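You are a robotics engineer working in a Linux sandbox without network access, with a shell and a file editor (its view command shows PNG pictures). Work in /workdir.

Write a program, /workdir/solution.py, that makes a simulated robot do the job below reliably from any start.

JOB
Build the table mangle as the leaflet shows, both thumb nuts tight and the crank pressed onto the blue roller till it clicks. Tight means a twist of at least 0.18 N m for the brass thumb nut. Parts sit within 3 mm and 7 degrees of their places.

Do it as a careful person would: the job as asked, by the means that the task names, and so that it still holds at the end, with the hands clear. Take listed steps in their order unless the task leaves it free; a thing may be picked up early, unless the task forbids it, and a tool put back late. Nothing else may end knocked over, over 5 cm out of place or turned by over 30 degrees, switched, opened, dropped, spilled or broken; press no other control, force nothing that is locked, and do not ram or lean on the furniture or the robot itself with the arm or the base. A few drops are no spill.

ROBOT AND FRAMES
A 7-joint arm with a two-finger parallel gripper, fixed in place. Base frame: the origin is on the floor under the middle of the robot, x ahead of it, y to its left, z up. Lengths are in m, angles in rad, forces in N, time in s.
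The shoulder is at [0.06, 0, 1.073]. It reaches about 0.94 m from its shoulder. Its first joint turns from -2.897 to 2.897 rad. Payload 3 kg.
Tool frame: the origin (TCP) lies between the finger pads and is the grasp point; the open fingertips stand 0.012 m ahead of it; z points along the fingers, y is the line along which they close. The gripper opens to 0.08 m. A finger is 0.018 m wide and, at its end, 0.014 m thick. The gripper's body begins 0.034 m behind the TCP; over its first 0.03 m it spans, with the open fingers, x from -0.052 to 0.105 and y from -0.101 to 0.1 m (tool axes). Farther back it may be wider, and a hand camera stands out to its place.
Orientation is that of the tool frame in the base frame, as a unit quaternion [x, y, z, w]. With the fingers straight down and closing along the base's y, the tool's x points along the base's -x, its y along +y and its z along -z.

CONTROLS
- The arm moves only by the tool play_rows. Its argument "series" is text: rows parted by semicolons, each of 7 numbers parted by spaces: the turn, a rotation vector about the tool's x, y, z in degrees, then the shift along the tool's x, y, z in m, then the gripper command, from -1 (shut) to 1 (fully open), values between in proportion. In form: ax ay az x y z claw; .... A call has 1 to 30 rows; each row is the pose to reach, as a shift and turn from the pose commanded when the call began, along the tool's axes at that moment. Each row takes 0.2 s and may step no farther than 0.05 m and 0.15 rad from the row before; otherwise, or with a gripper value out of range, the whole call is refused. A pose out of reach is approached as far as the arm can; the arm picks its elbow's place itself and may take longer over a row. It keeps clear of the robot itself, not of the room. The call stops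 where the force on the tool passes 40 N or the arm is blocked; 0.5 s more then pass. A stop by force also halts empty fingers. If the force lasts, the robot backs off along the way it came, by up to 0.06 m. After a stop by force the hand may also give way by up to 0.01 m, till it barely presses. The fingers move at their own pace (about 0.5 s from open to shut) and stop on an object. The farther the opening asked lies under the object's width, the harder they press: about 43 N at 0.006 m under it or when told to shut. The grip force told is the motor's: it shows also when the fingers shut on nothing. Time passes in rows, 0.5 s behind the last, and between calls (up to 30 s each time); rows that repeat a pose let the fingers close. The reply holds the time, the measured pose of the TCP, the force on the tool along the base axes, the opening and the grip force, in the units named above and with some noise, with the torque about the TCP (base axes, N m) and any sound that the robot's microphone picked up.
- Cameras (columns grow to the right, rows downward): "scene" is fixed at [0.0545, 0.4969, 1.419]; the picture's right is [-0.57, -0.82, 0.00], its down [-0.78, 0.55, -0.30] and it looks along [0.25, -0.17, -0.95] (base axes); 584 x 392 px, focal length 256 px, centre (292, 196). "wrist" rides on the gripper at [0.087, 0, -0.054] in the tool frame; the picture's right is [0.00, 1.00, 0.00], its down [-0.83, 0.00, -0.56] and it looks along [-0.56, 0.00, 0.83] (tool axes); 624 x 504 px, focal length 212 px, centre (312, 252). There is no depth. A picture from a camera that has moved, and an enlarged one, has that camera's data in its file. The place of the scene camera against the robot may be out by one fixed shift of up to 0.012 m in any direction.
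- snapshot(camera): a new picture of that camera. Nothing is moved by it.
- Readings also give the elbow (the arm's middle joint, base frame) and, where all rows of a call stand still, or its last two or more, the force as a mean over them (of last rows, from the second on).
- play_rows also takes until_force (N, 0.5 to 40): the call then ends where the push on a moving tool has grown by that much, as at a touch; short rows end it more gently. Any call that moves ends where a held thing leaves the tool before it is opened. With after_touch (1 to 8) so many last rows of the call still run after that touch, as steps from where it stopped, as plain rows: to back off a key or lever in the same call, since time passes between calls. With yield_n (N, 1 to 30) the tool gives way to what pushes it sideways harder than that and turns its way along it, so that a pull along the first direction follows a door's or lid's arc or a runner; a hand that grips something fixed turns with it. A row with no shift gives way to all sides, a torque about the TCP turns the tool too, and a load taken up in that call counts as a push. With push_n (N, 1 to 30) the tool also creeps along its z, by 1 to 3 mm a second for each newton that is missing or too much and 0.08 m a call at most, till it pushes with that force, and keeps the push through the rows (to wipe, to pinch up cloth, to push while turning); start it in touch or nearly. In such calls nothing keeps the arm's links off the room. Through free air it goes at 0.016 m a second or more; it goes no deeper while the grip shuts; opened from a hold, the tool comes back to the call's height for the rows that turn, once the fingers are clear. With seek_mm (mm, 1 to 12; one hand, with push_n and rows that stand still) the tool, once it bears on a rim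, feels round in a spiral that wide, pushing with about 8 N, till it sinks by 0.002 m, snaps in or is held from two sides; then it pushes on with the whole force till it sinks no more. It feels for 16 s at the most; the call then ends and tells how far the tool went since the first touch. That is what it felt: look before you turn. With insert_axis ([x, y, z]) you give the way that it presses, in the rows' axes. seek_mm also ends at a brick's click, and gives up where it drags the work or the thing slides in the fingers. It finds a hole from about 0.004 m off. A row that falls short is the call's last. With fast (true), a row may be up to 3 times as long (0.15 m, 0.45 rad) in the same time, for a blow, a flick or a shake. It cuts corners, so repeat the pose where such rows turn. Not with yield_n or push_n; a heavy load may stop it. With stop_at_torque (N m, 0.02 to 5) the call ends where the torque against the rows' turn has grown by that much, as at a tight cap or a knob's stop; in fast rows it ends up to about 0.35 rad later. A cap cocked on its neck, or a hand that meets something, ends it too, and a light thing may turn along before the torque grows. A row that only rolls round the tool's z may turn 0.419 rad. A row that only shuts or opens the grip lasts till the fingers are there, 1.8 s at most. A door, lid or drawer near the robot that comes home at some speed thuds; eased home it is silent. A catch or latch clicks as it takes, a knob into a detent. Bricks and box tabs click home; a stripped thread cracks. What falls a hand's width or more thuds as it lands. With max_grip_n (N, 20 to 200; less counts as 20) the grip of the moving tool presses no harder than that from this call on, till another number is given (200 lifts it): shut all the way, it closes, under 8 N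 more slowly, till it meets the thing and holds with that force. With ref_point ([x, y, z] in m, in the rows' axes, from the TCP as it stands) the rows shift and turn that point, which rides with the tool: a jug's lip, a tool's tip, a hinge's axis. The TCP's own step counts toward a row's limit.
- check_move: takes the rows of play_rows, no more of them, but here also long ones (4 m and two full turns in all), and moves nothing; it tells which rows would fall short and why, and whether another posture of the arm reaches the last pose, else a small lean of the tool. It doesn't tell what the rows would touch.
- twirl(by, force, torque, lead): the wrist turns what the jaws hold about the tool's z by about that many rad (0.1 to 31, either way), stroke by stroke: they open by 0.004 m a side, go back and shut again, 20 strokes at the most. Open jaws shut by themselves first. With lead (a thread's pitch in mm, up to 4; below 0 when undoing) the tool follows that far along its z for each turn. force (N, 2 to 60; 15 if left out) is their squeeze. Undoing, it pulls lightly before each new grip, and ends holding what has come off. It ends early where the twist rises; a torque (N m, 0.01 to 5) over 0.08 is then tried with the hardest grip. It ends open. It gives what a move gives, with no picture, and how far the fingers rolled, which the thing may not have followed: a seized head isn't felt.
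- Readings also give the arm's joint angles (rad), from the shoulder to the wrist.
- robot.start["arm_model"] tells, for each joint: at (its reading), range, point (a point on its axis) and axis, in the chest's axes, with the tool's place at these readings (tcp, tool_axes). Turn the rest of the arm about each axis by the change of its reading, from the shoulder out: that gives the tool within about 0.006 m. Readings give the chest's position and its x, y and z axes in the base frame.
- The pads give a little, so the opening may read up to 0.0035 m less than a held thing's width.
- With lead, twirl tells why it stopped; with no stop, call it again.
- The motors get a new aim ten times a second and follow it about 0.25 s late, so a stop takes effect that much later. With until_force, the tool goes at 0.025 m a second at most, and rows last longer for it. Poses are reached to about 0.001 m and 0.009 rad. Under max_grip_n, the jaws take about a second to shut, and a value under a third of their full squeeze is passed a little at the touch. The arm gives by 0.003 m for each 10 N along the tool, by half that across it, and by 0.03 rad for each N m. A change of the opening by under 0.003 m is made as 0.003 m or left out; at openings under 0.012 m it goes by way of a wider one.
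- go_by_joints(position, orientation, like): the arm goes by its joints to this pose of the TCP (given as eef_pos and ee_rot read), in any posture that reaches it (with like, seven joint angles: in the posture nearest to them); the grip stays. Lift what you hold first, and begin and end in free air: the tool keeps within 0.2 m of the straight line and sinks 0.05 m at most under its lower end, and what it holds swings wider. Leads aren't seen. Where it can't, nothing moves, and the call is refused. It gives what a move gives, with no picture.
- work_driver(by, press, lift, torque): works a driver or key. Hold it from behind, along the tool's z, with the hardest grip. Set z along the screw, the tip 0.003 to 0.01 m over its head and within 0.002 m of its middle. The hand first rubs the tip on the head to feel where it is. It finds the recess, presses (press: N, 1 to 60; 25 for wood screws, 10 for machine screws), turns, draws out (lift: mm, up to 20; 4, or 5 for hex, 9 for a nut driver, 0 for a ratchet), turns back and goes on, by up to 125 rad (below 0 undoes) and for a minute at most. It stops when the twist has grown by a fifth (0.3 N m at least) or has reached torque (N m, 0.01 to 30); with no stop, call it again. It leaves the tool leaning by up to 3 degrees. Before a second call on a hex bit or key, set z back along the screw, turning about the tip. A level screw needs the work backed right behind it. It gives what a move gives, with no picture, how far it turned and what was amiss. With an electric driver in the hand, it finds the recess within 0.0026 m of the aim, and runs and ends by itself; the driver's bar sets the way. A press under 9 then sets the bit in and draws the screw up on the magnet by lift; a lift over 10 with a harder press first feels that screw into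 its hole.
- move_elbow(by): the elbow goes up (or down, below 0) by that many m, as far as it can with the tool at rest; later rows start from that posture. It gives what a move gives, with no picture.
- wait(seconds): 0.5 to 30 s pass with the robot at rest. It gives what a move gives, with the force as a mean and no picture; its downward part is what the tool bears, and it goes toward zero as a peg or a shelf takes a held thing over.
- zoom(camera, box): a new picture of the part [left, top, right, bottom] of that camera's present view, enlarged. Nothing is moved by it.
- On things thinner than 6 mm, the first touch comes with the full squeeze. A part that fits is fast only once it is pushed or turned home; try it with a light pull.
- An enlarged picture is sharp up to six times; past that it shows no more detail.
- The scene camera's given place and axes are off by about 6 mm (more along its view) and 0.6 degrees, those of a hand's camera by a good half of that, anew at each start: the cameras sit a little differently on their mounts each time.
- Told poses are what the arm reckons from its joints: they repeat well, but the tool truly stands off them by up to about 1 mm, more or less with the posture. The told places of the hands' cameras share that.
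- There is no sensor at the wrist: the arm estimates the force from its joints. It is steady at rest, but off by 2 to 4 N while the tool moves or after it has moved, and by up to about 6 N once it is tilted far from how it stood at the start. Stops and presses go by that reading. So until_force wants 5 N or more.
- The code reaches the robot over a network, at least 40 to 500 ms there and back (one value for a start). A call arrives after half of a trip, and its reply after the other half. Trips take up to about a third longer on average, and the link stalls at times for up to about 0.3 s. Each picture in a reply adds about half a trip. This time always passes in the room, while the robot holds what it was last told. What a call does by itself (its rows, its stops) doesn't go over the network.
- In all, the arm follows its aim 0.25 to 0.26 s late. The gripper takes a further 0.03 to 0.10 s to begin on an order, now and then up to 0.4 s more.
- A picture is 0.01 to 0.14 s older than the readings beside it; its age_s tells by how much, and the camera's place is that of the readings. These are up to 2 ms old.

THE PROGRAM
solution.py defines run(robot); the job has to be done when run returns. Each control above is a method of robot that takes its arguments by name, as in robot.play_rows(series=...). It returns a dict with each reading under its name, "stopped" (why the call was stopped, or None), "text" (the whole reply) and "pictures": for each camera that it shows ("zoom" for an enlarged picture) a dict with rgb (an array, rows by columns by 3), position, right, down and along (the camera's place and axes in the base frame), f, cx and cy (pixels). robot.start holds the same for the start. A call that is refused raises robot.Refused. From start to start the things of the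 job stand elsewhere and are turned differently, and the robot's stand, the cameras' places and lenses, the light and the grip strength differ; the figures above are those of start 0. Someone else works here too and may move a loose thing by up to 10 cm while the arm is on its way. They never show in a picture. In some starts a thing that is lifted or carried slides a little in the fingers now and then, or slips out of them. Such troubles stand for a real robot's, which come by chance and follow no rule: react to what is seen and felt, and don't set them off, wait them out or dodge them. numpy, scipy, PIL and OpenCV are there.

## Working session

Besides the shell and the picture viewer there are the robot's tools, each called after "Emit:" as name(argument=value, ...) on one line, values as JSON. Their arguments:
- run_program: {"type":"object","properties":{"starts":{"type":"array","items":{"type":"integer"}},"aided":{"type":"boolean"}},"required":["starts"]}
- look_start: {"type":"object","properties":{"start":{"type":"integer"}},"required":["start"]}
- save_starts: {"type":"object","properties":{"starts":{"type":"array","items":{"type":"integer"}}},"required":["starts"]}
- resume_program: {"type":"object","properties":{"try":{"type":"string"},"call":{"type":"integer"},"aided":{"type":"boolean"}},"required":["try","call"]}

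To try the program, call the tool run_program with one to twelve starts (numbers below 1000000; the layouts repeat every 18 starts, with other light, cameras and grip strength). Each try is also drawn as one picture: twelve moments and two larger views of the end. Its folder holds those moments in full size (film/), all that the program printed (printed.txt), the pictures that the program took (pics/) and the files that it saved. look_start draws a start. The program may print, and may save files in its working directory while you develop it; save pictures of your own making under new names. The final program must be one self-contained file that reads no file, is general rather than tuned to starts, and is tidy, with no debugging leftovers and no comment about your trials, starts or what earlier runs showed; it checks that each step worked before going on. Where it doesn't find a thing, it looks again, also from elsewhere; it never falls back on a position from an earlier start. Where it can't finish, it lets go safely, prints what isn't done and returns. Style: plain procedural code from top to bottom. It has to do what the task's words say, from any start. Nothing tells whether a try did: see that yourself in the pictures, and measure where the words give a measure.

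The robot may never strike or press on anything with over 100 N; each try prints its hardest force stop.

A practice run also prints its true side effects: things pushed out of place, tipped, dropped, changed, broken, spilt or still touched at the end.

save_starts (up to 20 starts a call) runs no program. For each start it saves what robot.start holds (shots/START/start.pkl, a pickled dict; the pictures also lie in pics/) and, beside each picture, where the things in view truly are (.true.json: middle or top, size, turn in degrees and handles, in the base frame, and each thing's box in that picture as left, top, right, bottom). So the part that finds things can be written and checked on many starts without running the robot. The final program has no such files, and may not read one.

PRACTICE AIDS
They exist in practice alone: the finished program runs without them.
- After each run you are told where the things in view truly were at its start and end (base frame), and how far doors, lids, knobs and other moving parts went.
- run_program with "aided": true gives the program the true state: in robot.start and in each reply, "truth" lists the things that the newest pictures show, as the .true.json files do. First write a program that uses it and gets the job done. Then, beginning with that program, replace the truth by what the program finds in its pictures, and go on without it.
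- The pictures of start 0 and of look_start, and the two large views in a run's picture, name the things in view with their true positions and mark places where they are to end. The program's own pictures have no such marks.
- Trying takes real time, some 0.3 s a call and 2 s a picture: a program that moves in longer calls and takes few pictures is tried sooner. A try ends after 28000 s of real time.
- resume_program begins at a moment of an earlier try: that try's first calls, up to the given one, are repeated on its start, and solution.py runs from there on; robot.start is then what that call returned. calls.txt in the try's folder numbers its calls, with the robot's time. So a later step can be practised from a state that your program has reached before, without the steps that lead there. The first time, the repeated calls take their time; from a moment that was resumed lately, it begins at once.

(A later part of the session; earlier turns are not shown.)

```bash
cd /workdir; ls runs/051_start140 runs/053_start150; grep -h -i "spring" runs/051_start140/printed.txt | tail -12 | cut -c1-220; echo; tail -25 runs/051_start140/printed.txt | cut -c1-200; cat dev/sp_data.py | head -40; cat dev/sp5.py | head -60
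```

```text
runs/051_start140:
calls.txt
close042_0.json
close042_0.png
close042_1.json
close042_1.png
close054_0.json
close054_0.png
close054_1.json
close054_1.png
close058_0.json
close058_0.png
close058_1.json
close058_1.png
close067_0.json
close067_0.png
close067_1.json
close067_1.png
close071_0.json
close071_0.png
close071_1.json
close071_1.png
close075_0.json
close075_0.png
close075_1.json
close075_1.png
cp012.pkl
cp018.pkl
cp042.pkl
cp054.pkl
cp058.pkl
cp067.pkl
cp071.pkl
cp075.pkl
cp119.pkl
cp149.pkl
cp165.pkl
cp171.pkl
cp205.pkl
cp221.pkl
cp223.pkl
cp224.pkl
cp266.pkl
cp302.pkl
cp337.pkl
cp390.pkl
cp421.pkl
cp425.pkl
cp456.pkl
cp494.pkl
cp542.pkl
cp583.pkl
cp625.pkl
film
film.png
log.txt
pics
printed.txt
replies.txt
s022.jpg
s026.jpg
s030.jpg
s034.jpg
s038.jpg
s042.jpg
s046.jpg
s050.jpg
s054.jpg
s058.jpg
s062.jpg
s067.jpg
s071.jpg
s075.jpg
s079.jpg
s083.jpg
s085.jpg
s089.jpg
s093.jpg
s095.jpg
s096.jpg
s110.jpg
s119.jpg
s123.jpg
s127.jpg
s129.jpg
s133.jpg
s137.jpg
s138.jpg
s149.jpg
s153.jpg
s157.jpg
s159.jpg
s163.jpg
s175.jpg
s179.jpg
s183.jpg
s185.jpg
s189.jpg
s193.jpg
s194.jpg
s205.jpg
s209.jpg
s212.jpg
s216.jpg
s221.jpg
s223.jpg
s231.jpg
s235.jpg
s239.jpg
s241.jpg
s245.jpg
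s248.jpg
s249.jpg
s262.jpg
s266.jpg
s270.jpg
s273.jpg
s277.jpg
s282.jpg
s284.jpg
s285.jpg
s298.jpg
s302.jpg
s306.jpg
s310.jpg
s314.jpg
s316.jpg
s320.jpg
s325.jpg
s326.jpg
s337.jpg
s341.jpg
s345.jpg
s360.jpg
s364.jpg
s368.jpg
s370.jpg
s374.jpg
s378.jpg
s379.jpg
s390.jpg
s394.jpg
s398.jpg
s400.jpg
s404.jpg
s408.jpg
s409.jpg
s416.jpg
s417.jpg
s421.jpg
s425.jpg
s429.jpg
s433.jpg
s435.jpg
s439.jpg
s443.jpg
s444.jpg
s451.jpg
s452.jpg
s456.jpg
s460.jpg
s464.jpg
s466.jpg
s470.jpg
s474.jpg
s475.jpg
s484.jpg
s494.jpg
s498.jpg
s502.jpg
s504.jpg
s508.jpg
s512.jpg
s513.jpg
s542.jpg
s546.jpg
s548.jpg
s552.jpg
s555.jpg
s556.jpg
s583.jpg
s587.jpg
s591.jpg
s593.jpg
s597.jpg
s600.jpg
s602.jpg
s603.jpg
s610.jpg
s625.jpg
s629.jpg
s631.jpg
s635.jpg
s639.jpg
s640.jpg
s647.jpg
s658.jpg
s662.jpg
s676.jpg
s681.jpg
s685.jpg
s689.jpg
s693.jpg
s697.jpg
s701.jpg
s705.jpg
s709.jpg
s713.jpg
s717.jpg
s721.jpg
s725.jpg
sits421_0.json
sits421_0.png
sits421_1.json
sits421_1.png
sits425_0.json
sits425_0.png
sits425_1.json
sits425_1.png
sits456_0.json
sits456_0.png
sits456_1.json
sits456_1.png
sits625_0.json
sits625_0.png
sits625_1.json
sits625_1.png
solution.py
wide018_0.json
wide018_0.png
wide018_1.json
wide018_1.png
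wide018_2.json
wide018_2.png
wide171_0.json
wide171_0.png
wide171_1.json
wide171_1.png
wide171_2.json
wide171_2.png

runs/053_start150:
calls.txt
close696_0.json
close696_0.png
close696_1.json
close696_1.png
close700_0.json
close700_0.png
close700_1.json
close700_1.png
cp012.pkl
cp018.pkl
cp086.pkl
cp118.pkl
cp149.pkl
cp183.pkl
cp216.pkl
cp249.pkl
cp269.pkl
cp279.pkl
cp308.pkl
cp339.pkl
cp370.pkl
cp407.pkl
cp450.pkl
cp516.pkl
cp529.pkl
cp536.pkl
cp552.pkl
cp558.pkl
cp617.pkl
cp621.pkl
cp681.pkl
cp686.pkl
cp692.pkl
cp696.pkl
cp700.pkl
cp737.pkl
cp750.pkl
cp754.pkl
film
film.png
log.txt
pics
printed.txt
replies.txt
s022.jpg
s026.jpg
s030.jpg
s034.jpg
s038.jpg
s042.jpg
s046.jpg
s050.jpg
s054.jpg
s058.jpg
s060.jpg
s064.jpg
s067.jpg
s068.jpg
s077.jpg
s086.jpg
s090.jpg
s094.jpg
s096.jpg
s100.jpg
s103.jpg
s105.jpg
s106.jpg
s118.jpg
s122.jpg
s126.jpg
s129.jpg
s133.jpg
s137.jpg
s138.jpg
s149.jpg
s154.jpg
s156.jpg
s160.jpg
s165.jpg
s166.jpg
s179.jpg
s183.jpg
s187.jpg
s190.jpg
s194.jpg
s198.jpg
s199.jpg
s212.jpg
s216.jpg
s220.jpg
s224.jpg
s228.jpg
s230.jpg
s234.jpg
s237.jpg
s238.jpg
s249.jpg
s253.jpg
s257.jpg
s261.jpg
s263.jpg
s267.jpg
s273.jpg
s283.jpg
s287.jpg
s289.jpg
s293.jpg
s296.jpg
s297.jpg
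s308.jpg
s312.jpg
s316.jpg
s318.jpg
s322.jpg
s326.jpg
s327.jpg
s334.jpg
s335.jpg
s339.jpg
s343.jpg
s347.jpg
s349.jpg
s353.jpg
s357.jpg
s358.jpg
s365.jpg
s366.jpg
s370.jpg
s374.jpg
s378.jpg
s380.jpg
s384.jpg
s387.jpg
s388.jpg
s397.jpg
s407.jpg
s411.jpg
s415.jpg
s417.jpg
s421.jpg
s425.jpg
s426.jpg
s450.jpg
s454.jpg
s458.jpg
s460.jpg
s464.jpg
s474.jpg
s478.jpg
s480.jpg
s484.jpg
s487.jpg
s488.jpg
s516.jpg
s520.jpg
s523.jpg
s527.jpg
s540.jpg
s544.jpg
s546.jpg
s550.jpg
s562.jpg
s566.jpg
s569.jpg
s573.jpg
s583.jpg
s585.jpg
s589.jpg
s593.jpg
s594.jpg
s601.jpg
s617.jpg
s621.jpg
s625.jpg
s629.jpg
s632.jpg
s633.jpg
s640.jpg
s681.jpg
s686.jpg
s696.jpg
s700.jpg
s704.jpg
s708.jpg
s712.jpg
s716.jpg
s721.jpg
s725.jpg
s729.jpg
s733.jpg
s737.jpg
s742.jpg
s746.jpg
s750.jpg
s754.jpg
s758.jpg
sits617_0.json
sits617_0.png
sits617_1.json
sits617_1.png
sits681_0.json
sits681_0.png
sits681_1.json
sits681_1.png
sits686_0.json
sits686_0.png
sits686_1.json
sits686_1.png
sits750_0.json
sits750_0.png
sits750_1.json
sits750_1.png
sits754_0.json
sits754_0.png
sits754_1.json
sits754_1.png
solution.py
wide018_0.json
wide018_0.png
wide018_1.json
wide018_1.png
wide018_2.json
wide018_2.png
wide279_0.json
wide279_0.png
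wide279_1.json
wide279_1.png
wide279_2.json
wide279_2.png
wide536_0.json
wide536_0.png
wide536_1.json
wide536_1.png
wide536_2.json
wide536_2.png
wide558_0.json
wide558_0.png
wide558_1.json
wide558_1.png
wide558_2.json
wide558_2.png
wide692_0.json
wide692_0.png
wide692_1.json
wide692_1.png
wide692_2.json
wide692_2.png

Trying again: the brass bearing has slipped out of the fingers.
Trying again: the hand has no room to put the plain roller in as it holds it.
Trying again: the hand has no room to put the plain roller in as it holds it.
The mangle is built.
exec(open('/workdir/dev/off.py').read())
import re
def cases(pattern, runs='runs/0[23][0-9]_*'):
    out=[]
    for d in sorted(glob.glob('/workdir/'+runs)):
        if not os.path.exists(d+'/log.txt') or not os.path.exists(d+'/replies.txt'): continue
        cps=sorted((int(re.search(r'cp(\d+)',f).group(1)),f) for f in glob.glob(d+'/cp*.pkl'))
        zs=[int(l.split()[0]) for l in open(d+'/replies.txt') if len(l.split())>1 and l.split()[1]=='zoom']
        files=sorted(glob.glob(d+'/pics/*zoom*.png'),key=lambda f:int(os.path.basename(f).split('_')[0]))
        if len(files)!=len(zs): continue
        seen=set()
        for l in open(d+'/log.txt'):
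            m=re.match(r'\[(\d+)\] match (.*?) (\d\.\d\d) \[(.*?)\] .*truth (.*) T(\d+) \[(.*?)\]',l)
            if not m or not re.search(pattern,l): continue
            c=int(m.group(1))
            if c in seen or c not in zs: continue
            seen.add(c); k=zs.index(c); cp=[f for n,f in cps if n<=c and n>12] 
            if not cp: continue
            out.append(SimpleNamespace(run=os.path.basename(d),call=c,got=m.group(2),score=float(m.group(3)),p=np.array(m.group(4).split(),float),true=m.group(5),tilt=int(m.group(6)),delta=np.array(m.group(7).split(),float),cp=cp[-1],pics=[files[k-1][:-4],files[k][:-4]]))
    return out
def enter(c):
    state.board=None; state.held=None; state.grey=None; state.opening=80
    restore(c.cp)
    if state.board is None: state.board=state.frame
    if not isinstance(state.leaflet,list): state.leaflet=[]
    c.spot=apply(state.board,c.p*MM); c.truth=c.spot-c.delta*MM
    state.loose=[p for p in state.loose if np.linalg.norm(centre_of(p)-c.truth)>0.015 or c.true=='feed shelf']
    views=[load(f,80) for f in c.pics]
    if state.grey is None:
        later=[pickle.load(open(f,'rb')).get('grey') for f in glob.glob(os.path.dirname(c.cp)+'/cp*.pkl')]
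        state.grey=next(g for g in later if g is not None)
    return views
exec(open('/workdir/dev/off.py').read())
import re
def log(*a): out.append(a)
R=[]
for f in sorted(glob.glob('runs/03[3-6]_*/wide*_0.json')):
    d=os.path.dirname(f); c=int(re.search(r'wide(\d+)',f).group(1))
    if not os.path.exists('%s/cp%03d.pkl'%(d,c)): continue
    state.board=None; restore('%s/cp%03d.pkl'%(d,c))
    if state.board is None: state.board=state.frame
    views=[load('%s/wide%03d_%d'%(d,c,i)) for i in range(3)]
    for p in state.loose:
        if p.name=='spring':
            out=[]; ok=still_there(p,views); print(os.path.basename(d),c,ok,out[0][2:],on_board(centre_of(p)).round(),'%.1f'%scale_of(views[0]))
```

```bash
cd /workdir; grep -i "spring" runs/053_start150/log.txt | tail -8 | cut -c1-260; echo; tail -22 runs/053_start150/log.txt | cut -c1-200
```

```text
[312] match spring 0.97 [-177. -240.   12.] lean 0 truth spring T0 [-0.9  0.1 -0.6]
[316] grip spring [ 0  0 21] [-0.71  0.71  0.  ] tilt 0 31.2
[339] SITS spring 0.71 [ 0.3  0.4 -0. ] 0.8 truth [ 0.3  0.3 -0. ] T1 frame [ 0.4 -0.1  0.7]
[339] ===== 8 spring
[343]    spring False e0.98 c1.00 lean 0 True
[343] match spring 0.98 [-187.  -68.   12.] lean 0 truth spring T0 [-0.5  0.  -0.6]
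[347] grip spring [ 0  0 21] [0. 1. 0.] tilt 0 31.2
[370] SITS spring 0.64 [-0.1 -1.  -0. ] 1.7 truth [-0.3 -1.3  0. ] T1 frame [0.  0.1 0.4]

[700] spot [ 53. -48.  20.] len 37 area 99 [] []
[700] spot [ 98. -42.  20.] len 37 area 79 [] []
[700] spot [-86. -51.  20.] len 43 area 52 [] []
[700] spot [137.  -8.   8.] len 32 area 48 [] []
[700] survey done; missing ['feed shelf']
[704] SITS blue roller 0.80 [ 0.1  0.6 -1. ] 0.3 truth [-0.4  0.9 -0. ] T90 frame [0.3 0.3 0.2]
[708] SITS gutter 0.70 [1.3 1.3 0.7] 0.7 truth [-0.7  0.2  1. ] T0 frame [ 0.5  0.2 -0.1]
[712] SITS brass bearing 0.85 [-0.4  0.1 -0. ] 1.5 truth [-0.4  1.  -0.9] T0 frame [0.4 0.2 0.5]
[716] SITS brass bearing 0.94 [ 0.9  0.1 -0.1] 1.4 truth [-0.3  0.1 -0.9] T0 frame [0.  0.  0.7]
[721] SITS plain roller 0.86 [-0.1 -0.1 -0.2] 0.2 truth [ 0.  -0.5 -0. ] T90 frame [0.7 0.3 0.1]
[725] SITS blue roller 0.88 [ 0.3  0.4 -0.7] 0.2 truth [-0.4  0.9 -0. ] T90 frame [0.7 0.6 0.1]
[729] SITS black bearing 0.94 [ 0.7 -0.9 -0.6] 4.6 truth [ 0.3 -1.1 -0. ] T5 frame [0.5 1.3 0.8]
[733] SITS black bearing 0.95 [-0.4 -0.5 -0.8] 4.2 truth [-1.  -0.6  0. ] T5 frame [0.6 0.2 0.9]
[737] SITS top bar 0.87 [1.3 0.7 1.1] 0.5 truth [0.  0.9 0. ] T0 frame [ 0.4  0.7 -0.3]
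[737] DETOUR [ 1.08  0.74 -0.05  1.12  0.04  1.28 -1.58] [-23.97  47.48 280.51] [-138.52   50.32  237.26] 30
[737] CHECKPOINT cpu 366
[742] SITS thumb nut 0.94 [0.6 0.4 1.1] 0.6 truth [ 0.3  0.1 -0. ] T0 frame [ 0.2  0.1 -0.4]
[746] SITS thumb nut 0.95 [-0.   0.2  0.5] 0.7 truth [-0.3  0.3  0. ] T0 frame [ 0.5 -0.2  0.3]
[750] SITS crank 0.53 [-0.   0.7 -0.6] 0.6 truth [ -0.9 -31.8 -28. ] T90 frame [0.4 0.1 0.6]
[754] SITS feed shelf 0.46 [1.2 0.1 8.1] 6.5 truth [-0.8  6.   0.1] T1 frame [ 0.3  0.3 -0.3]
[758] SITS feed shelf 0.78 [-2.6  2.1  3.3] 5.1 truth [-0.8  6.   0.1] T1 frame [ 0.3  0.2 -0.2]
[759] END ['the feed shelf may not sit in its place'] cpu 371 t 1817.3
```

Emit:
run_program(starts=[178,179,180,181,182,183,184,185,186,187,188,189])

```text
start 178: the program ran to its end; ended at 1675 s after 684 calls; force stops 0; side effects: none; picture: runs/060_start178/film.png
truly, at the start (base frame, m): table mangle frame middle [0.518, 0.419, 0.808], turned -45.0 degrees; mangle gutter middle [0.438, 0.344, 0.737], turned -45.0 degrees; plain roller middle [0.757, 0.212, 0.748], turned -134.0 degrees; drive roller middle [0.712, 0.151, 0.748], turned -137.0 degrees; brass bearing middle [0.2, 0.336, 0.732], turned -150.0 degrees; black bearing middle [0.277, 0.574, 0.741], turned -178.0 degrees; coil spring middle [0.361, 0.502, 0.741], turned -45.0 degrees; brass bearing middle [0.269, 0.495, 0.736], turned -40.0 degrees; black bearing middle [0.334, 0.36, 0.741], turned 57.0 degrees; coil spring middle [0.286, 0.383, 0.741], turned 163.0 degrees; mangle top bar middle [0.346, 0.622, 0.742], turned -45.0 degrees; feed shelf middle [0.162, 0.465, 0.757], turned -9.0 degrees; brass thumb nut middle [0.298, 0.31, 0.737], turned 69.0 degrees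; brass thumb nut middle [0.102, 0.604, 0.732], turned 37.0 degrees; black roller crank middle [0.546, 0.069, 0.739], turned 34.0 degrees; grey work board middle [0.467, 0.325, 0.732], turned -45.0 degrees
truly, at the end (base frame, m): table mangle frame middle [0.518, 0.419, 0.808], turned -45.0 degrees; mangle gutter middle [0.524, 0.426, 0.749], turned -45.0 degrees; plain roller middle [0.524, 0.425, 0.78], turned 45.0 degrees; drive roller middle [0.533, 0.418, 0.818], turned -135.0 degrees; brass bearing middle [0.595, 0.355, 0.766], turned -45.0 degrees; black bearing middle [0.594, 0.355, 0.837], turned 135.0 degrees; brass bearing middle [0.454, 0.496, 0.766], turned 136.0 degrees; black bearing middle [0.454, 0.496, 0.837], turned -45.0 degrees; mangle top bar middle [0.525, 0.425, 0.876], turned 135.0 degrees; feed shelf middle [0.488, 0.389, 0.769], turned 135.0 degrees; brass thumb nut middle [0.468, 0.511, 0.879], turned 49.0 degrees; brass thumb nut middle [0.581, 0.341, 0.879], turned -67.0 degrees; black roller crank middle [0.635, 0.316, 0.789], turned 46.0 degrees; grey work board middle [0.467, 0.325, 0.732], turned -45.0 degrees; mangle leaflet middle [0.632, 0.642, 0.853], turned -34.0 degrees
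The mangle is built.

start 179: the program ran to its end; ended at 775 s after 453 calls; force stops 0; side effects: none; picture: runs/060_start179/film.png
truly, at the start (base frame, m): table mangle frame middle [0.471, -0.456, 0.808], turned -135.0 degrees; mangle gutter middle [0.208, -0.436, 0.737], turned 131.0 degrees; plain roller middle [0.263, -0.693, 0.748], turned 137.0 degrees; drive roller middle [0.202, -0.648, 0.748], turned 133.0 degrees; brass bearing middle [0.422, -0.273, 0.736], turned 19.0 degrees; black bearing middle [0.354, -0.287, 0.741], turned 54.0 degrees; coil spring middle [0.555, -0.299, 0.741], turned -135.0 degrees; brass bearing middle [0.598, -0.204, 0.736], turned -7.0 degrees; black bearing middle [0.384, -0.194, 0.741], turned -146.0 degrees; coil spring middle [0.673, -0.095, 0.741], turned 148.0 degrees; mangle top bar middle [0.675, -0.285, 0.742], turned -135.0 degrees; feed shelf middle [0.557, -0.105, 0.757], turned 47.0 degrees; brass thumb nut middle [0.668, -0.198, 0.737], turned -23.0 degrees; brass thumb nut middle [0.728, -0.139, 0.737], turned 37.0 degrees; black roller crank middle [0.329, -0.401, 0.739], turned -72.0 degrees
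truly, at the end (base frame, m): table mangle frame middle [0.471, -0.456, 0.808], turned -135.0 degrees; mangle gutter middle [0.479, -0.461, 0.749], turned 45.0 degrees; plain roller middle [0.477, -0.463, 0.78], turned -45.0 degrees; drive roller middle [0.47, -0.471, 0.818], turned -45.0 degrees; brass bearing middle [0.549, -0.392, 0.766], turned -135.0 degrees; black bearing middle [0.549, -0.392, 0.837], turned 45.0 degrees; coil spring middle [0.582, -0.26, 0.737], turned 173.0 degrees; black bearing middle [0.407, -0.532, 0.837], turned -135.0 degrees; coil spring middle [0.548, -0.391, 0.851], turned 159.0 degrees; mangle top bar middle [0.675, -0.285, 0.742], turned -135.0 degrees; feed shelf middle [0.557, -0.105, 0.757], turned 47.0 degrees; brass thumb nut middle [0.668, -0.198, 0.737], turned -23.0 degrees; brass thumb nut middle [0.728, -0.139, 0.737], turned 37.0 degrees; black roller crank middle [0.329, -0.401, 0.739], turned -72.0 degrees; grey work board middle [0.378, -0.404, 0.732], turned -135.0 degrees
Trying again: the gutter does not sit as it should.
Trying again: the spring has slipped out of the fingers.
Trying again: the hand cannot get at the spring.
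Trying again: the hand cannot get at the spring.
Trying again: the hand cannot get at the spring.
Trying again: the hand cannot get at the spring.
Trying again: the hand cannot get at the spring.
Trying again: the hand cannot get at the spring.
Trying again: the hand cannot get at the spring.
Trying again: the hand cannot get at the spring.
Not done: the spring could not be fitted; still to be fitted: spring, top bar, thumb nut, thumb nut, crank, feed shelf.

start 180: the program ran to its end; ended at 1660 s after 763 calls; force stops 0; side effects: none; picture: runs/060_start180/film.png
truly, at the start (base frame, m): table mangle frame middle [0.483, 0.525, 0.808], turned -45.0 degrees; mangle gutter middle [0.407, 0.332, 0.737], turned -172.0 degrees; plain roller middle [0.721, 0.318, 0.748], turned -133.0 degrees; drive roller middle [0.676, 0.257, 0.748], turned -137.0 degrees; brass bearing middle [0.231, 0.585, 0.736], turned 159.0 degrees; black bearing middle [0.153, 0.683, 0.745], turned 179.0 degrees; coil spring middle [0.325, 0.608, 0.741], turned -45.0 degrees; brass bearing middle [0.226, 0.409, 0.736], turned 44.0 degrees; black bearing middle [0.124, 0.734, 0.741], turned 31.0 degrees; coil spring middle [0.081, 0.653, 0.741], turned 24.0 degrees; mangle top bar middle [0.298, 0.759, 0.742], turned -39.0 degrees; feed shelf middle [0.148, 0.559, 0.757], turned -45.0 degrees; brass thumb nut middle [0.069, 0.711, 0.73], turned 50.0 degrees; brass thumb nut middle [0.302, 0.552, 0.737], turned -6.0 degrees; black roller crank middle [0.508, 0.134, 0.74], turned -172.0 degrees; grey work board middle [0.431, 0.431, 0.732], turned -45.0 degrees
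truly, at the end (base frame, m): table mangle frame middle [0.483, 0.525, 0.808], turned -45.0 degrees; mangle gutter middle [0.489, 0.532, 0.749], turned 135.0 degrees; plain roller middle [0.489, 0.531, 0.78], turned 45.0 degrees; drive roller middle [0.497, 0.524, 0.818], turned -135.0 degrees; brass bearing middle [0.56, 0.461, 0.766], turned 134.0 degrees; black bearing middle [0.418, 0.603, 0.837], turned 135.0 degrees; brass bearing middle [0.418, 0.603, 0.766], turned -45.0 degrees; black bearing middle [0.559, 0.461, 0.837], turned -45.0 degrees; mangle top bar middle [0.489, 0.532, 0.876], turned -45.0 degrees; feed shelf middle [0.452, 0.495, 0.769], turned -46.0 degrees; brass thumb nut middle [0.545, 0.447, 0.879], turned -142.0 degrees; brass thumb nut middle [0.433, 0.617, 0.879], turned -31.0 degrees; black roller crank middle [0.599, 0.422, 0.79], turned 46.0 degrees; grey work board middle [0.431, 0.431, 0.732], turned -45.0 degrees
Trying again: the black bearing has slipped out of the fingers.
The mangle is built.

start 181: the program ran to its end; ended at 1328 s after 621 calls; force stops 0; side effects: none; picture: runs/060_start181/film.png
truly, at the start (base frame, m): table mangle frame middle [0.518, 0.49, 0.808], turned -45.0 degrees; mangle gutter middle [0.458, 0.24, 0.737], turned 46.0 degrees; plain roller middle [0.757, 0.283, 0.748], turned -133.0 degrees; drive roller middle [0.712, 0.222, 0.748], turned -136.0 degrees; brass bearing middle [0.272, 0.624, 0.736], turned -20.0 degrees; black bearing middle [0.371, 0.503, 0.741], turned 81.0 degrees; coil spring middle [0.361, 0.573, 0.741], turned -45.0 degrees; brass bearing middle [0.218, 0.682, 0.736], turned -105.0 degrees; black bearing middle [0.345, 0.373, 0.741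], turned 20.0 degrees; coil spring middle [0.154, 0.588, 0.741], turned 74.0 degrees; mangle top bar middle [0.346, 0.693, 0.742], turned -45.0 degrees; feed shelf middle [0.221, 0.47, 0.757], turned 172.0 degrees; brass thumb nut middle [0.103, 0.545, 0.737], turned -159.0 degrees; brass thumb nut middle [0.176, 0.723, 0.737], turned 80.0 degrees; black roller crank middle [0.3, 0.319, 0.735], turned 143.0 degrees; grey work board middle [0.467, 0.396, 0.732], turned -45.0 degrees
truly, at the end (base frame, m): table mangle frame middle [0.518, 0.49, 0.808], turned -45.0 degrees; mangle gutter middle [0.523, 0.497, 0.749], turned -45.0 degrees; plain roller middle [0.524, 0.496, 0.78], turned 45.0 degrees; drive roller middle [0.533, 0.488, 0.818], turned -135.0 degrees; brass bearing middle [0.454, 0.568, 0.766], turned 135.0 degrees; black bearing middle [0.594, 0.425, 0.837], turned 135.0 degrees; brass bearing middle [0.596, 0.425, 0.766], turned -45.0 degrees; black bearing middle [0.454, 0.566, 0.837], turned -45.0 degrees; mangle top bar middle [0.523, 0.496, 0.876], turned 135.0 degrees; feed shelf middle [0.487, 0.459, 0.769], turned 135.0 degrees; brass thumb nut middle [0.468, 0.581, 0.879], turned 100.0 degrees; brass thumb nut middle [0.581, 0.411, 0.879], turned 8.0 degrees; black roller crank middle [0.636, 0.386, 0.789], turned 45.0 degrees; grey work board middle [0.467, 0.396, 0.732], turned -45.0 degrees; mangle leaflet middle [0.647, 0.624, 0.853], turned -46.0 degrees
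The mangle is built.

start 182: the program ran to its end; ended at 1456 s after 687 calls; force stops 0; side effects: none; picture: runs/060_start182/film.png
truly, at the start (base frame, m): table mangle frame middle [0.613, 0.03, 0.808], turned -90.0 degrees; mangle gutter middle [0.453, 0.087, 0.737], turned 82.0 degrees; plain roller middle [0.635, -0.285, 0.748], turned -178.0 degrees; drive roller middle [0.56, -0.296, 0.748], turned 178.0 degrees; brass bearing middle [0.363, 0.004, 0.736], turned 67.0 degrees; black bearing middle [0.325, 0.349, 0.736], turned 176.0 degrees; coil spring middle [0.56, 0.2, 0.741], turned -90.0 degrees; brass bearing middle [0.466, 0.297, 0.736], turned 45.0 degrees; black bearing middle [0.462, 0.423, 0.741], turned 167.0 degrees; coil spring middle [0.468, 0.242, 0.741], turned 78.0 degrees; mangle top bar middle [0.635, 0.295, 0.742], turned -90.0 degrees; feed shelf middle [0.4, 0.29, 0.757], turned -90.0 degrees; brass thumb nut middle [0.327, 0.304, 0.73], turned 99.0 degrees; brass thumb nut middle [0.545, 0.427, 0.737], turned -25.0 degrees; black roller crank middle [0.49, -0.094, 0.739], turned 7.0 degrees; grey work board middle [0.51, 0.0, 0.732], turned -90.0 degrees
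truly, at the end (base frame, m): table mangle frame middle [0.613, 0.03, 0.808], turned -90.0 degrees; mangle gutter middle [0.621, 0.03, 0.749], turned 90.0 degrees; plain roller middle [0.621, 0.028, 0.78], turned 0.0 degrees; drive roller middle [0.622, 0.018, 0.818], turned 180.0 degrees; brass bearing middle [0.622, 0.13, 0.766], turned -90.0 degrees; black bearing middle [0.621, -0.07, 0.837], turned 90.0 degrees; black bearing middle [0.622, 0.129, 0.837], turned 90.0 degrees; mangle top bar middle [0.622, 0.03, 0.876], turned 90.0 degrees; feed shelf middle [0.57, 0.029, 0.769], turned 90.0 degrees; brass thumb nut middle [0.602, -0.07, 0.879], turned 74.0 degrees; brass thumb nut middle [0.642, 0.13, 0.879], turned -84.0 degrees; black roller crank middle [0.623, -0.126, 0.79], turned 0.0 degrees; grey work board middle [0.51, 0.0, 0.732], turned -90.0 degrees
The mangle is built.

start 183: the program ran to its end; ended at 1891 s after 742 calls; force stops 0; side effects: none; picture: runs/060_start183/film.png
truly, at the start (base frame, m): table mangle frame middle [0.491, 0.515, 0.808], turned -44.0 degrees; mangle gutter middle [0.352, 0.359, 0.737], turned 11.0 degrees; plain roller middle [0.731, 0.31, 0.748], turned -132.0 degrees; drive roller middle [0.687, 0.248, 0.748], turned -136.0 degrees; brass bearing middle [0.287, 0.526, 0.736], turned -123.0 degrees; black bearing middle [0.288, 0.452, 0.741], turned 23.0 degrees; coil spring middle [0.332, 0.596, 0.741], turned -44.0 degrees; brass bearing middle [0.268, 0.6, 0.736], turned -3.0 degrees; black bearing middle [0.164, 0.458, 0.741], turned 76.0 degrees; mangle top bar middle [0.316, 0.716, 0.742], turned -44.0 degrees; feed shelf middle [0.095, 0.562, 0.757], turned 157.0 degrees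; brass thumb nut middle [0.149, 0.667, 0.737], turned -179.0 degrees; brass thumb nut middle [0.153, 0.731, 0.737], turned -170.0 degrees; black roller crank middle [0.611, 0.23, 0.739], turned -56.0 degrees; grey work board middle [0.44, 0.42, 0.732], turned -44.0 degrees
truly, at the end (base frame, m): table mangle frame middle [0.49, 0.515, 0.808], turned -44.0 degrees; mangle gutter middle [0.496, 0.521, 0.749], turned 136.0 degrees; plain roller middle [0.496, 0.521, 0.78], turned 46.0 degrees; drive roller middle [0.504, 0.514, 0.818], turned -135.0 degrees; black bearing middle [0.425, 0.591, 0.837], turned -44.0 degrees; black bearing middle [0.568, 0.451, 0.837], turned 136.0 degrees; coil spring middle [0.566, 0.45, 0.851], turned -168.0 degrees; mangle top bar middle [0.496, 0.521, 0.876], turned 136.0 degrees; feed shelf middle [0.46, 0.484, 0.769], turned -44.0 degrees; brass thumb nut middle [0.439, 0.605, 0.879], turned 9.0 degrees; brass thumb nut middle [0.554, 0.437, 0.879], turned 130.0 degrees; black roller crank middle [0.608, 0.413, 0.79], turned 46.0 degrees; grey work board middle [0.44, 0.42, 0.732], turned -44.0 degrees; mangle leaflet middle [0.725, 0.569, 0.853], turned -49.0 degrees
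Trying again: the gutter has slipped out of the fingers.
Trying again: the gutter has slipped out of the fingers.
Trying again: the spring has slipped out of the fingers.
The mangle is built.

start 184: the program ran to its end; ended at 1412 s after 640 calls; force stops 0; side effects: none; picture: runs/060_start184/film.png
truly, at the start (base frame, m): table mangle frame middle [0.342, 0.525, 0.808], turned -45.0 degrees; mangle gutter middle [0.219, 0.403, 0.737], turned -45.0 degrees; plain roller middle [0.58, 0.318, 0.748], turned -133.0 degrees; drive roller middle [0.535, 0.257, 0.748], turned -137.0 degrees; brass bearing middle [0.168, 0.317, 0.736], turned -53.0 degrees; black bearing middle [-0.046, 0.552, 0.741], turned 113.0 degrees; coil spring middle [0.184, 0.608, 0.741], turned -45.0 degrees; brass bearing middle [0.134, 0.525, 0.736], turned -39.0 degrees; black bearing middle [-0.068, 0.694, 0.741], turned 109.0 degrees; mangle top bar middle [0.17, 0.728, 0.742], turned -45.0 degrees; feed shelf middle [0.1, 0.415, 0.757], turned -36.0 degrees; brass thumb nut middle [0.054, 0.563, 0.737], turned -52.0 degrees; brass thumb nut middle [-0.057, 0.616, 0.737], turned -64.0 degrees; black roller crank middle [0.448, 0.264, 0.739], turned 146.0 degrees; grey work board middle [0.29, 0.431, 0.732], turned -45.0 degrees
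truly, at the end (base frame, m): table mangle frame middle [0.341, 0.525, 0.808], turned -45.0 degrees; mangle gutter middle [0.346, 0.532, 0.749], turned 135.0 degrees; plain roller middle [0.348, 0.531, 0.78], turned 45.0 degrees; drive roller middle [0.357, 0.523, 0.818], turned -135.0 degrees; black bearing middle [0.277, 0.601, 0.837], turned 135.0 degrees; black bearing middle [0.417, 0.461, 0.837], turned 135.0 degrees; coil spring middle [0.416, 0.46, 0.851], turned -56.0 degrees; mangle top bar middle [0.347, 0.532, 0.876], turned -45.0 degrees; feed shelf middle [0.311, 0.495, 0.769], turned -45.0 degrees; brass thumb nut middle [0.291, 0.617, 0.879], turned -102.0 degrees; brass thumb nut middle [0.404, 0.447, 0.879], turned -101.0 degrees; black roller crank middle [0.46, 0.422, 0.789], turned 45.0 degrees; grey work board middle [0.29, 0.431, 0.732], turned -45.0 degrees
The mangle is built.

start 185: the program ran to its end; ended at 1521 s after 683 calls; force stops 0; side effects: none; picture: runs/060_start185/film.png
truly, at the start (base frame, m): table mangle frame middle [0.491, 0.517, 0.808], turned -45.0 degrees; mangle gutter middle [0.418, 0.294, 0.737], turned 16.0 degrees; plain roller middle [0.728, 0.308, 0.748], turned -134.0 degrees; drive roller middle [0.683, 0.247, 0.748], turned -137.0 degrees; brass bearing middle [0.206, 0.446, 0.736], turned 26.0 degrees; black bearing middle [0.134, 0.469, 0.736], turned -106.0 degrees; coil spring middle [0.333, 0.6, 0.741], turned -45.0 degrees; brass bearing middle [0.28, 0.488, 0.736], turned -155.0 degrees; black bearing middle [0.068, 0.54, 0.738], turned 178.0 degrees; coil spring middle [0.118, 0.721, 0.741], turned 150.0 degrees; mangle top bar middle [0.32, 0.721, 0.742],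 turned -45.0 degrees; feed shelf middle [0.1, 0.61, 0.757], turned -52.0 degrees; brass thumb nut middle [0.26, 0.609, 0.737], turned -25.0 degrees; brass thumb nut middle [0.27, 0.67, 0.737], turned 22.0 degrees; black roller crank middle [0.58, 0.145, 0.739], turned -169.0 degrees
truly, at the end (base frame, m): table mangle frame middle [0.491, 0.516, 0.808], turned -45.0 degrees; mangle gutter middle [0.497, 0.523, 0.749], turned -45.0 degrees; plain roller middle [0.498, 0.522, 0.78], turned -135.0 degrees; drive roller middle [0.506, 0.514, 0.818], turned -135.0 degrees; brass bearing middle [0.568, 0.451, 0.766], turned 135.0 degrees; black bearing middle [0.567, 0.451, 0.837], turned -45.0 degrees; brass bearing middle [0.426, 0.594, 0.766], turned 135.0 degrees; black bearing middle [0.426, 0.593, 0.837], turned 135.0 degrees; mangle top bar middle [0.498, 0.523, 0.876], turned 135.0 degrees; feed shelf middle [0.46, 0.486, 0.769], turned -45.0 degrees; brass thumb nut middle [0.441, 0.608, 0.879], turned -56.0 degrees; brass thumb nut middle [0.554, 0.438, 0.879], turned -5.0 degrees; black roller crank middle [0.609, 0.413, 0.79], turned 45.0 degrees; grey work board middle [0.439, 0.423, 0.732], turned -45.0 degrees; mangle leaflet middle [0.672, 0.607, 0.853], turned -43.0 degrees
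The mangle is built.

start 186: the program ran to its end; ended at 1794 s after 854 calls; force stops 0; side effects: none; picture: runs/060_start186/film.png
truly, at the start (base frame, m): table mangle frame middle [0.412, 0.596, 0.808], turned -45.0 degrees; mangle gutter middle [0.257, 0.457, 0.737], turned 38.0 degrees; plain roller middle [0.651, 0.389, 0.748], turned -133.0 degrees; drive roller middle [0.606, 0.328, 0.748], turned -136.0 degrees; brass bearing middle [0.274, 0.605, 0.736], turned 61.0 degrees; black bearing middle [0.146, 0.522, 0.741], turned -64.0 degrees; coil spring middle [0.238, 0.687, 0.741], turned -147.0 degrees; brass bearing middle [0.127, 0.779, 0.736], turned -117.0 degrees; black bearing middle [0.226, 0.557, 0.741], turned 176.0 degrees; coil spring middle [0.124, 0.558, 0.741], turned 122.0 degrees; mangle top bar middle [0.24, 0.799, 0.742], turned -45.0 degrees; feed shelf middle [0.025, 0.699, 0.757], turned 143.0 degrees; brass thumb nut middle [0.04, 0.564, 0.73], turned -69.0 degrees; brass thumb nut middle [-0.016, 0.65, 0.737], turned -161.0 degrees; black roller crank middle [0.446, 0.327, 0.739], turned -70.0 degrees; grey work board middle [0.361, 0.502, 0.732], turned -45.0 degrees
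truly, at the end (base frame, m): table mangle frame middle [0.413, 0.597, 0.808], turned -45.0 degrees; plain roller middle [0.419, 0.603, 0.78], turned -135.0 degrees; drive roller middle [0.427, 0.596, 0.818], turned -135.0 degrees; black bearing middle [0.489, 0.532, 0.837], turned -45.0 degrees; coil spring middle [0.487, 0.531, 0.851], turned -122.0 degrees; black bearing middle [0.349, 0.673, 0.837], turned 135.0 degrees; mangle top bar middle [0.42, 0.603, 0.876], turned -45.0 degrees; feed shelf middle [0.383, 0.567, 0.769], turned -45.0 degrees; brass thumb nut middle [0.476, 0.518, 0.879], turned 140.0 degrees; brass thumb nut middle [0.363, 0.688, 0.879], turned 123.0 degrees; black roller crank middle [0.529, 0.493, 0.789], turned 45.0 degrees; grey work board middle [0.361, 0.502, 0.732], turned -45.0 degrees
Trying again: the black bearing did not go in.
Trying again: the black bearing did not go in.
Trying again: the hand has no room to put the feed shelf in as it holds it.
The mangle is built.

start 187: the program ran to its end; ended at 1344 s after 647 calls; force stops 0; side effects: none; picture: runs/060_start187/film.png
truly, at the start (base frame, m): table mangle frame middle [0.663, -0.001, 0.808], turned -91.0 degrees; mangle gutter middle [0.49, 0.002, 0.737], turned -91.0 degrees; plain roller middle [0.68, -0.316, 0.748], turned -179.0 degrees; drive roller middle [0.605, -0.326, 0.748], turned 177.0 degrees; brass bearing middle [0.489, 0.314, 0.736], turned -149.0 degrees; black bearing middle [0.573, 0.304, 0.741], turned -174.0 degrees; coil spring middle [0.613, 0.17, 0.741], turned -91.0 degrees; brass bearing middle [0.416, -0.032, 0.736], turned 89.0 degrees; black bearing middle [0.527, 0.134, 0.741], turned 66.0 degrees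; coil spring middle [0.446, 0.379, 0.741], turned -155.0 degrees; mangle top bar middle [0.731, 0.244, 0.742], turned -91.0 degrees; feed shelf middle [0.496, 0.232, 0.757], turned 179.0 degrees; brass thumb nut middle [0.614, 0.367, 0.737], turned 87.0 degrees; brass thumb nut middle [0.415, 0.105, 0.737], turned -57.0 degrees; black roller crank middle [0.477, -0.264, 0.739], turned -3.0 degrees; grey work board middle [0.559, -0.029, 0.732], turned -91.0 degrees
truly, at the end (base frame, m): table mangle frame middle [0.662, -0.001, 0.808], turned -91.0 degrees; mangle gutter middle [0.671, 0.0, 0.749], turned -91.0 degrees; plain roller middle [0.671, -0.001, 0.78], turned -1.0 degrees; drive roller middle [0.671, -0.012, 0.818], turned 179.0 degrees; black bearing middle [0.669, -0.1, 0.837], turned -91.0 degrees; black bearing middle [0.672, 0.099, 0.837], turned 89.0 degrees; mangle top bar middle [0.671, 0.0, 0.876], turned -91.0 degrees; feed shelf middle [0.619, 0.0, 0.769], turned 89.0 degrees; brass thumb nut middle [0.65, -0.1, 0.879], turned -70.0 degrees; brass thumb nut middle [0.692, 0.099, 0.879], turned -77.0 degrees; black roller crank middle [0.67, -0.157, 0.79], turned 0.0 degrees; grey work board middle [0.56, -0.029, 0.732], turned -91.0 degrees
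The mangle is built.

start 188: the program ran to its end; ended at 1692 s after 814 calls; force stops 0; side effects: none; picture: runs/060_start188/film.png
truly, at the start (base frame, m): table mangle frame middle [0.483, 0.455, 0.808], turned -45.0 degrees; mangle gutter middle [0.406, 0.206, 0.737], turned -55.0 degrees; plain roller middle [0.721, 0.247, 0.748], turned -133.0 degrees; drive roller middle [0.676, 0.186, 0.748], turned -136.0 degrees; brass bearing middle [0.07, 0.486, 0.736], turned 142.0 degrees; black bearing middle [0.319, 0.306, 0.741], turned -63.0 degrees; coil spring middle [0.325, 0.537, 0.741], turned -45.0 degrees; brass bearing middle [0.243, 0.421, 0.736], turned 52.0 degrees; black bearing middle [0.119, 0.414, 0.736], turned 74.0 degrees; coil spring middle [0.341, 0.426, 0.741], turned 114.0 degrees; mangle top bar middle [0.319, 0.726, 0.741], turned 105.0 degrees; feed shelf middle [0.148, 0.488, 0.757], turned -45.0 degrees; brass thumb nut middle [0.059, 0.571, 0.737], turned -128.0 degrees; brass thumb nut middle [0.221, 0.648, 0.737], turned 66.0 degrees; black roller crank middle [0.496, 0.059, 0.735], turned 146.0 degrees; grey work board middle [0.431, 0.361, 0.732], turned -45.0 degrees
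truly, at the end (base frame, m): table mangle frame middle [0.483, 0.455, 0.808], turned -45.0 degrees; mangle gutter middle [0.489, 0.461, 0.749], turned -45.0 degrees; plain roller middle [0.49, 0.461, 0.78], turned 45.0 degrees; drive roller middle [0.498, 0.453, 0.818], turned -135.0 degrees; brass bearing middle [0.561, 0.39, 0.766], turned -45.0 degrees; black bearing middle [0.419, 0.532, 0.837], turned -45.0 degrees; brass bearing middle [0.419, 0.533, 0.766], turned -45.0 degrees; black bearing middle [0.561, 0.391, 0.837], turned -45.0 degrees; mangle top bar middle [0.49, 0.461, 0.876], turned -45.0 degrees; feed shelf middle [0.453, 0.424, 0.769], turned -45.0 degrees; brass thumb nut middle [0.546, 0.376, 0.879], turned -157.0 degrees; brass thumb nut middle [0.433, 0.546, 0.879], turned 34.0 degrees; black roller crank middle [0.601, 0.352, 0.79], turned 45.0 degrees; grey work board middle [0.432, 0.361, 0.732], turned -45.0 degrees; mangle leaflet middle [0.684, 0.552, 0.853], turned -52.0 degrees
Trying again: the top bar has slipped out of the fingers.
Trying again: the thumb nut has slipped out of the fingers.
Trying again: the thumb nut has slipped out of the fingers.
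Trying again: the feed shelf did not go in.
Trying again: the feed shelf has slipped out of the fingers.
The mangle is built.

start 189: the program ran to its end; ended at 1314 s after 634 calls; force stops 0; side effects: none; picture: runs/060_start189/film.png
truly, at the start (base frame, m): table mangle frame middle [0.521, 0.412, 0.808], turned -44.0 degrees; mangle gutter middle [0.4, 0.289, 0.737], turned -44.0 degrees; plain roller middle [0.762, 0.208, 0.748], turned -133.0 degrees; drive roller middle [0.717, 0.146, 0.748], turned -136.0 degrees; brass bearing middle [0.366, 0.237, 0.736], turned 31.0 degrees; black bearing middle [0.201, 0.682, 0.739], turned 91.0 degrees; coil spring middle [0.363, 0.494, 0.741], turned -44.0 degrees; brass bearing middle [0.247, 0.461, 0.736], turned -63.0 degrees; black bearing middle [0.174, 0.518, 0.741], turned -43.0 degrees; coil spring middle [0.269, 0.589, 0.741], turned 98.0 degrees; mangle top bar middle [0.348, 0.614, 0.742], turned -44.0 degrees; feed shelf middle [0.129, 0.471, 0.757], turned -35.0 degrees; brass thumb nut middle [0.124, 0.589, 0.737], turned -46.0 degrees; brass thumb nut middle [0.385, 0.391, 0.737], turned 89.0 degrees; black roller crank middle [0.577, 0.222, 0.739], turned 135.0 degrees
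truly, at the end (base frame, m): table mangle frame middle [0.521, 0.412, 0.808], turned -44.0 degrees; mangle gutter middle [0.526, 0.419, 0.749], turned -44.0 degrees; plain roller middle [0.527, 0.419, 0.78], turned 46.0 degrees; drive roller middle [0.536, 0.411, 0.818], turned -134.0 degrees; brass bearing middle [0.455, 0.489, 0.766], turned -45.0 degrees; black bearing middle [0.598, 0.349, 0.837], turned 136.0 degrees; brass bearing middle [0.599, 0.348, 0.766], turned -44.0 degrees; black bearing middle [0.456, 0.488, 0.837], turned -44.0 degrees; mangle top bar middle [0.526, 0.419, 0.876], turned -44.0 degrees; feed shelf middle [0.491, 0.382, 0.769], turned 135.0 degrees; brass thumb nut middle [0.585, 0.335, 0.879], turned -121.0 degrees; brass thumb nut middle [0.47, 0.503, 0.879], turned 32.0 degrees; black roller crank middle [0.64, 0.31, 0.79], turned 46.0 degrees; grey work board middle [0.471, 0.318, 0.732], turned -44.0 degrees; mangle leaflet middle [0.672, 0.561, 0.853], turned -53.0 degrees
The mangle is built.
```

```bash
cd /workdir; cmp solution.py final_v1.py && echo same
ls runs/060_start179/pics | tail -40 | grep png | tr '\n' ' '; tail -60 runs/060_start179/calls.txt | tr '\n' ';'
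```

```text
same
453_zoom.png 455_zoom.png 457_zoom.png 460_zoom.png 462_zoom.png 464_zoom.png 466_zoom.png 468_zoom.png 470_zoom.png 472_zoom.png 474_zoom.png 476_zoom.png 479_zoom.png 481_zoom.png 483_zoom.png 485_zoom.png 487_zoom.png 489_zoom.png 491_zoom.png 493_zoom.png 394 644.0 s zoom;395 645.4 s play_rows;396 645.5 s zoom;397 655.8 s play_rows;398 655.9 s zoom;399 657.9 s play_rows;400 657.9 s zoom;401 660.7 s play_rows;402 660.8 s zoom;403 662.2 s play_rows;404 662.2 s zoom;405 673.1 s play_rows;406 673.1 s zoom;407 675.1 s play_rows;408 675.2 s zoom;409 677.9 s play_rows;410 678.0 s zoom;411 679.4 s play_rows;412 679.4 s zoom;413 689.5 s play_rows;414 689.5 s zoom;415 691.6 s play_rows;416 691.6 s zoom;417 694.4 s play_rows;418 694.4 s zoom;419 695.9 s play_rows;420 695.9 s zoom;421 706.2 s play_rows;422 706.3 s zoom;423 708.3 s play_rows;424 708.4 s zoom;425 711.3 s play_rows;426 711.4 s zoom;427 712.8 s play_rows;428 712.9 s zoom;429 723.4 s play_rows;430 723.4 s zoom;431 725.5 s play_rows;432 725.5 s zoom;433 728.2 s play_rows;434 728.3 s zoom;435 729.7 s play_rows;436 729.8 s zoom;437 740.0 s play_rows;438 740.1 s zoom;439 742.1 s play_rows;440 742.2 s zoom;441 744.9 s play_rows;442 745.0 s zoom;443 746.4 s play_rows;444 746.5 s zoom;445 756.9 s play_rows;446 756.9 s zoom;447 758.9 s play_rows;448 759.0 s zoom;449 761.7 s play_rows;450 761.8 s zoom;451 763.2 s play_rows;452 763.2 s zoom;453 775.0 s play_rows;
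```

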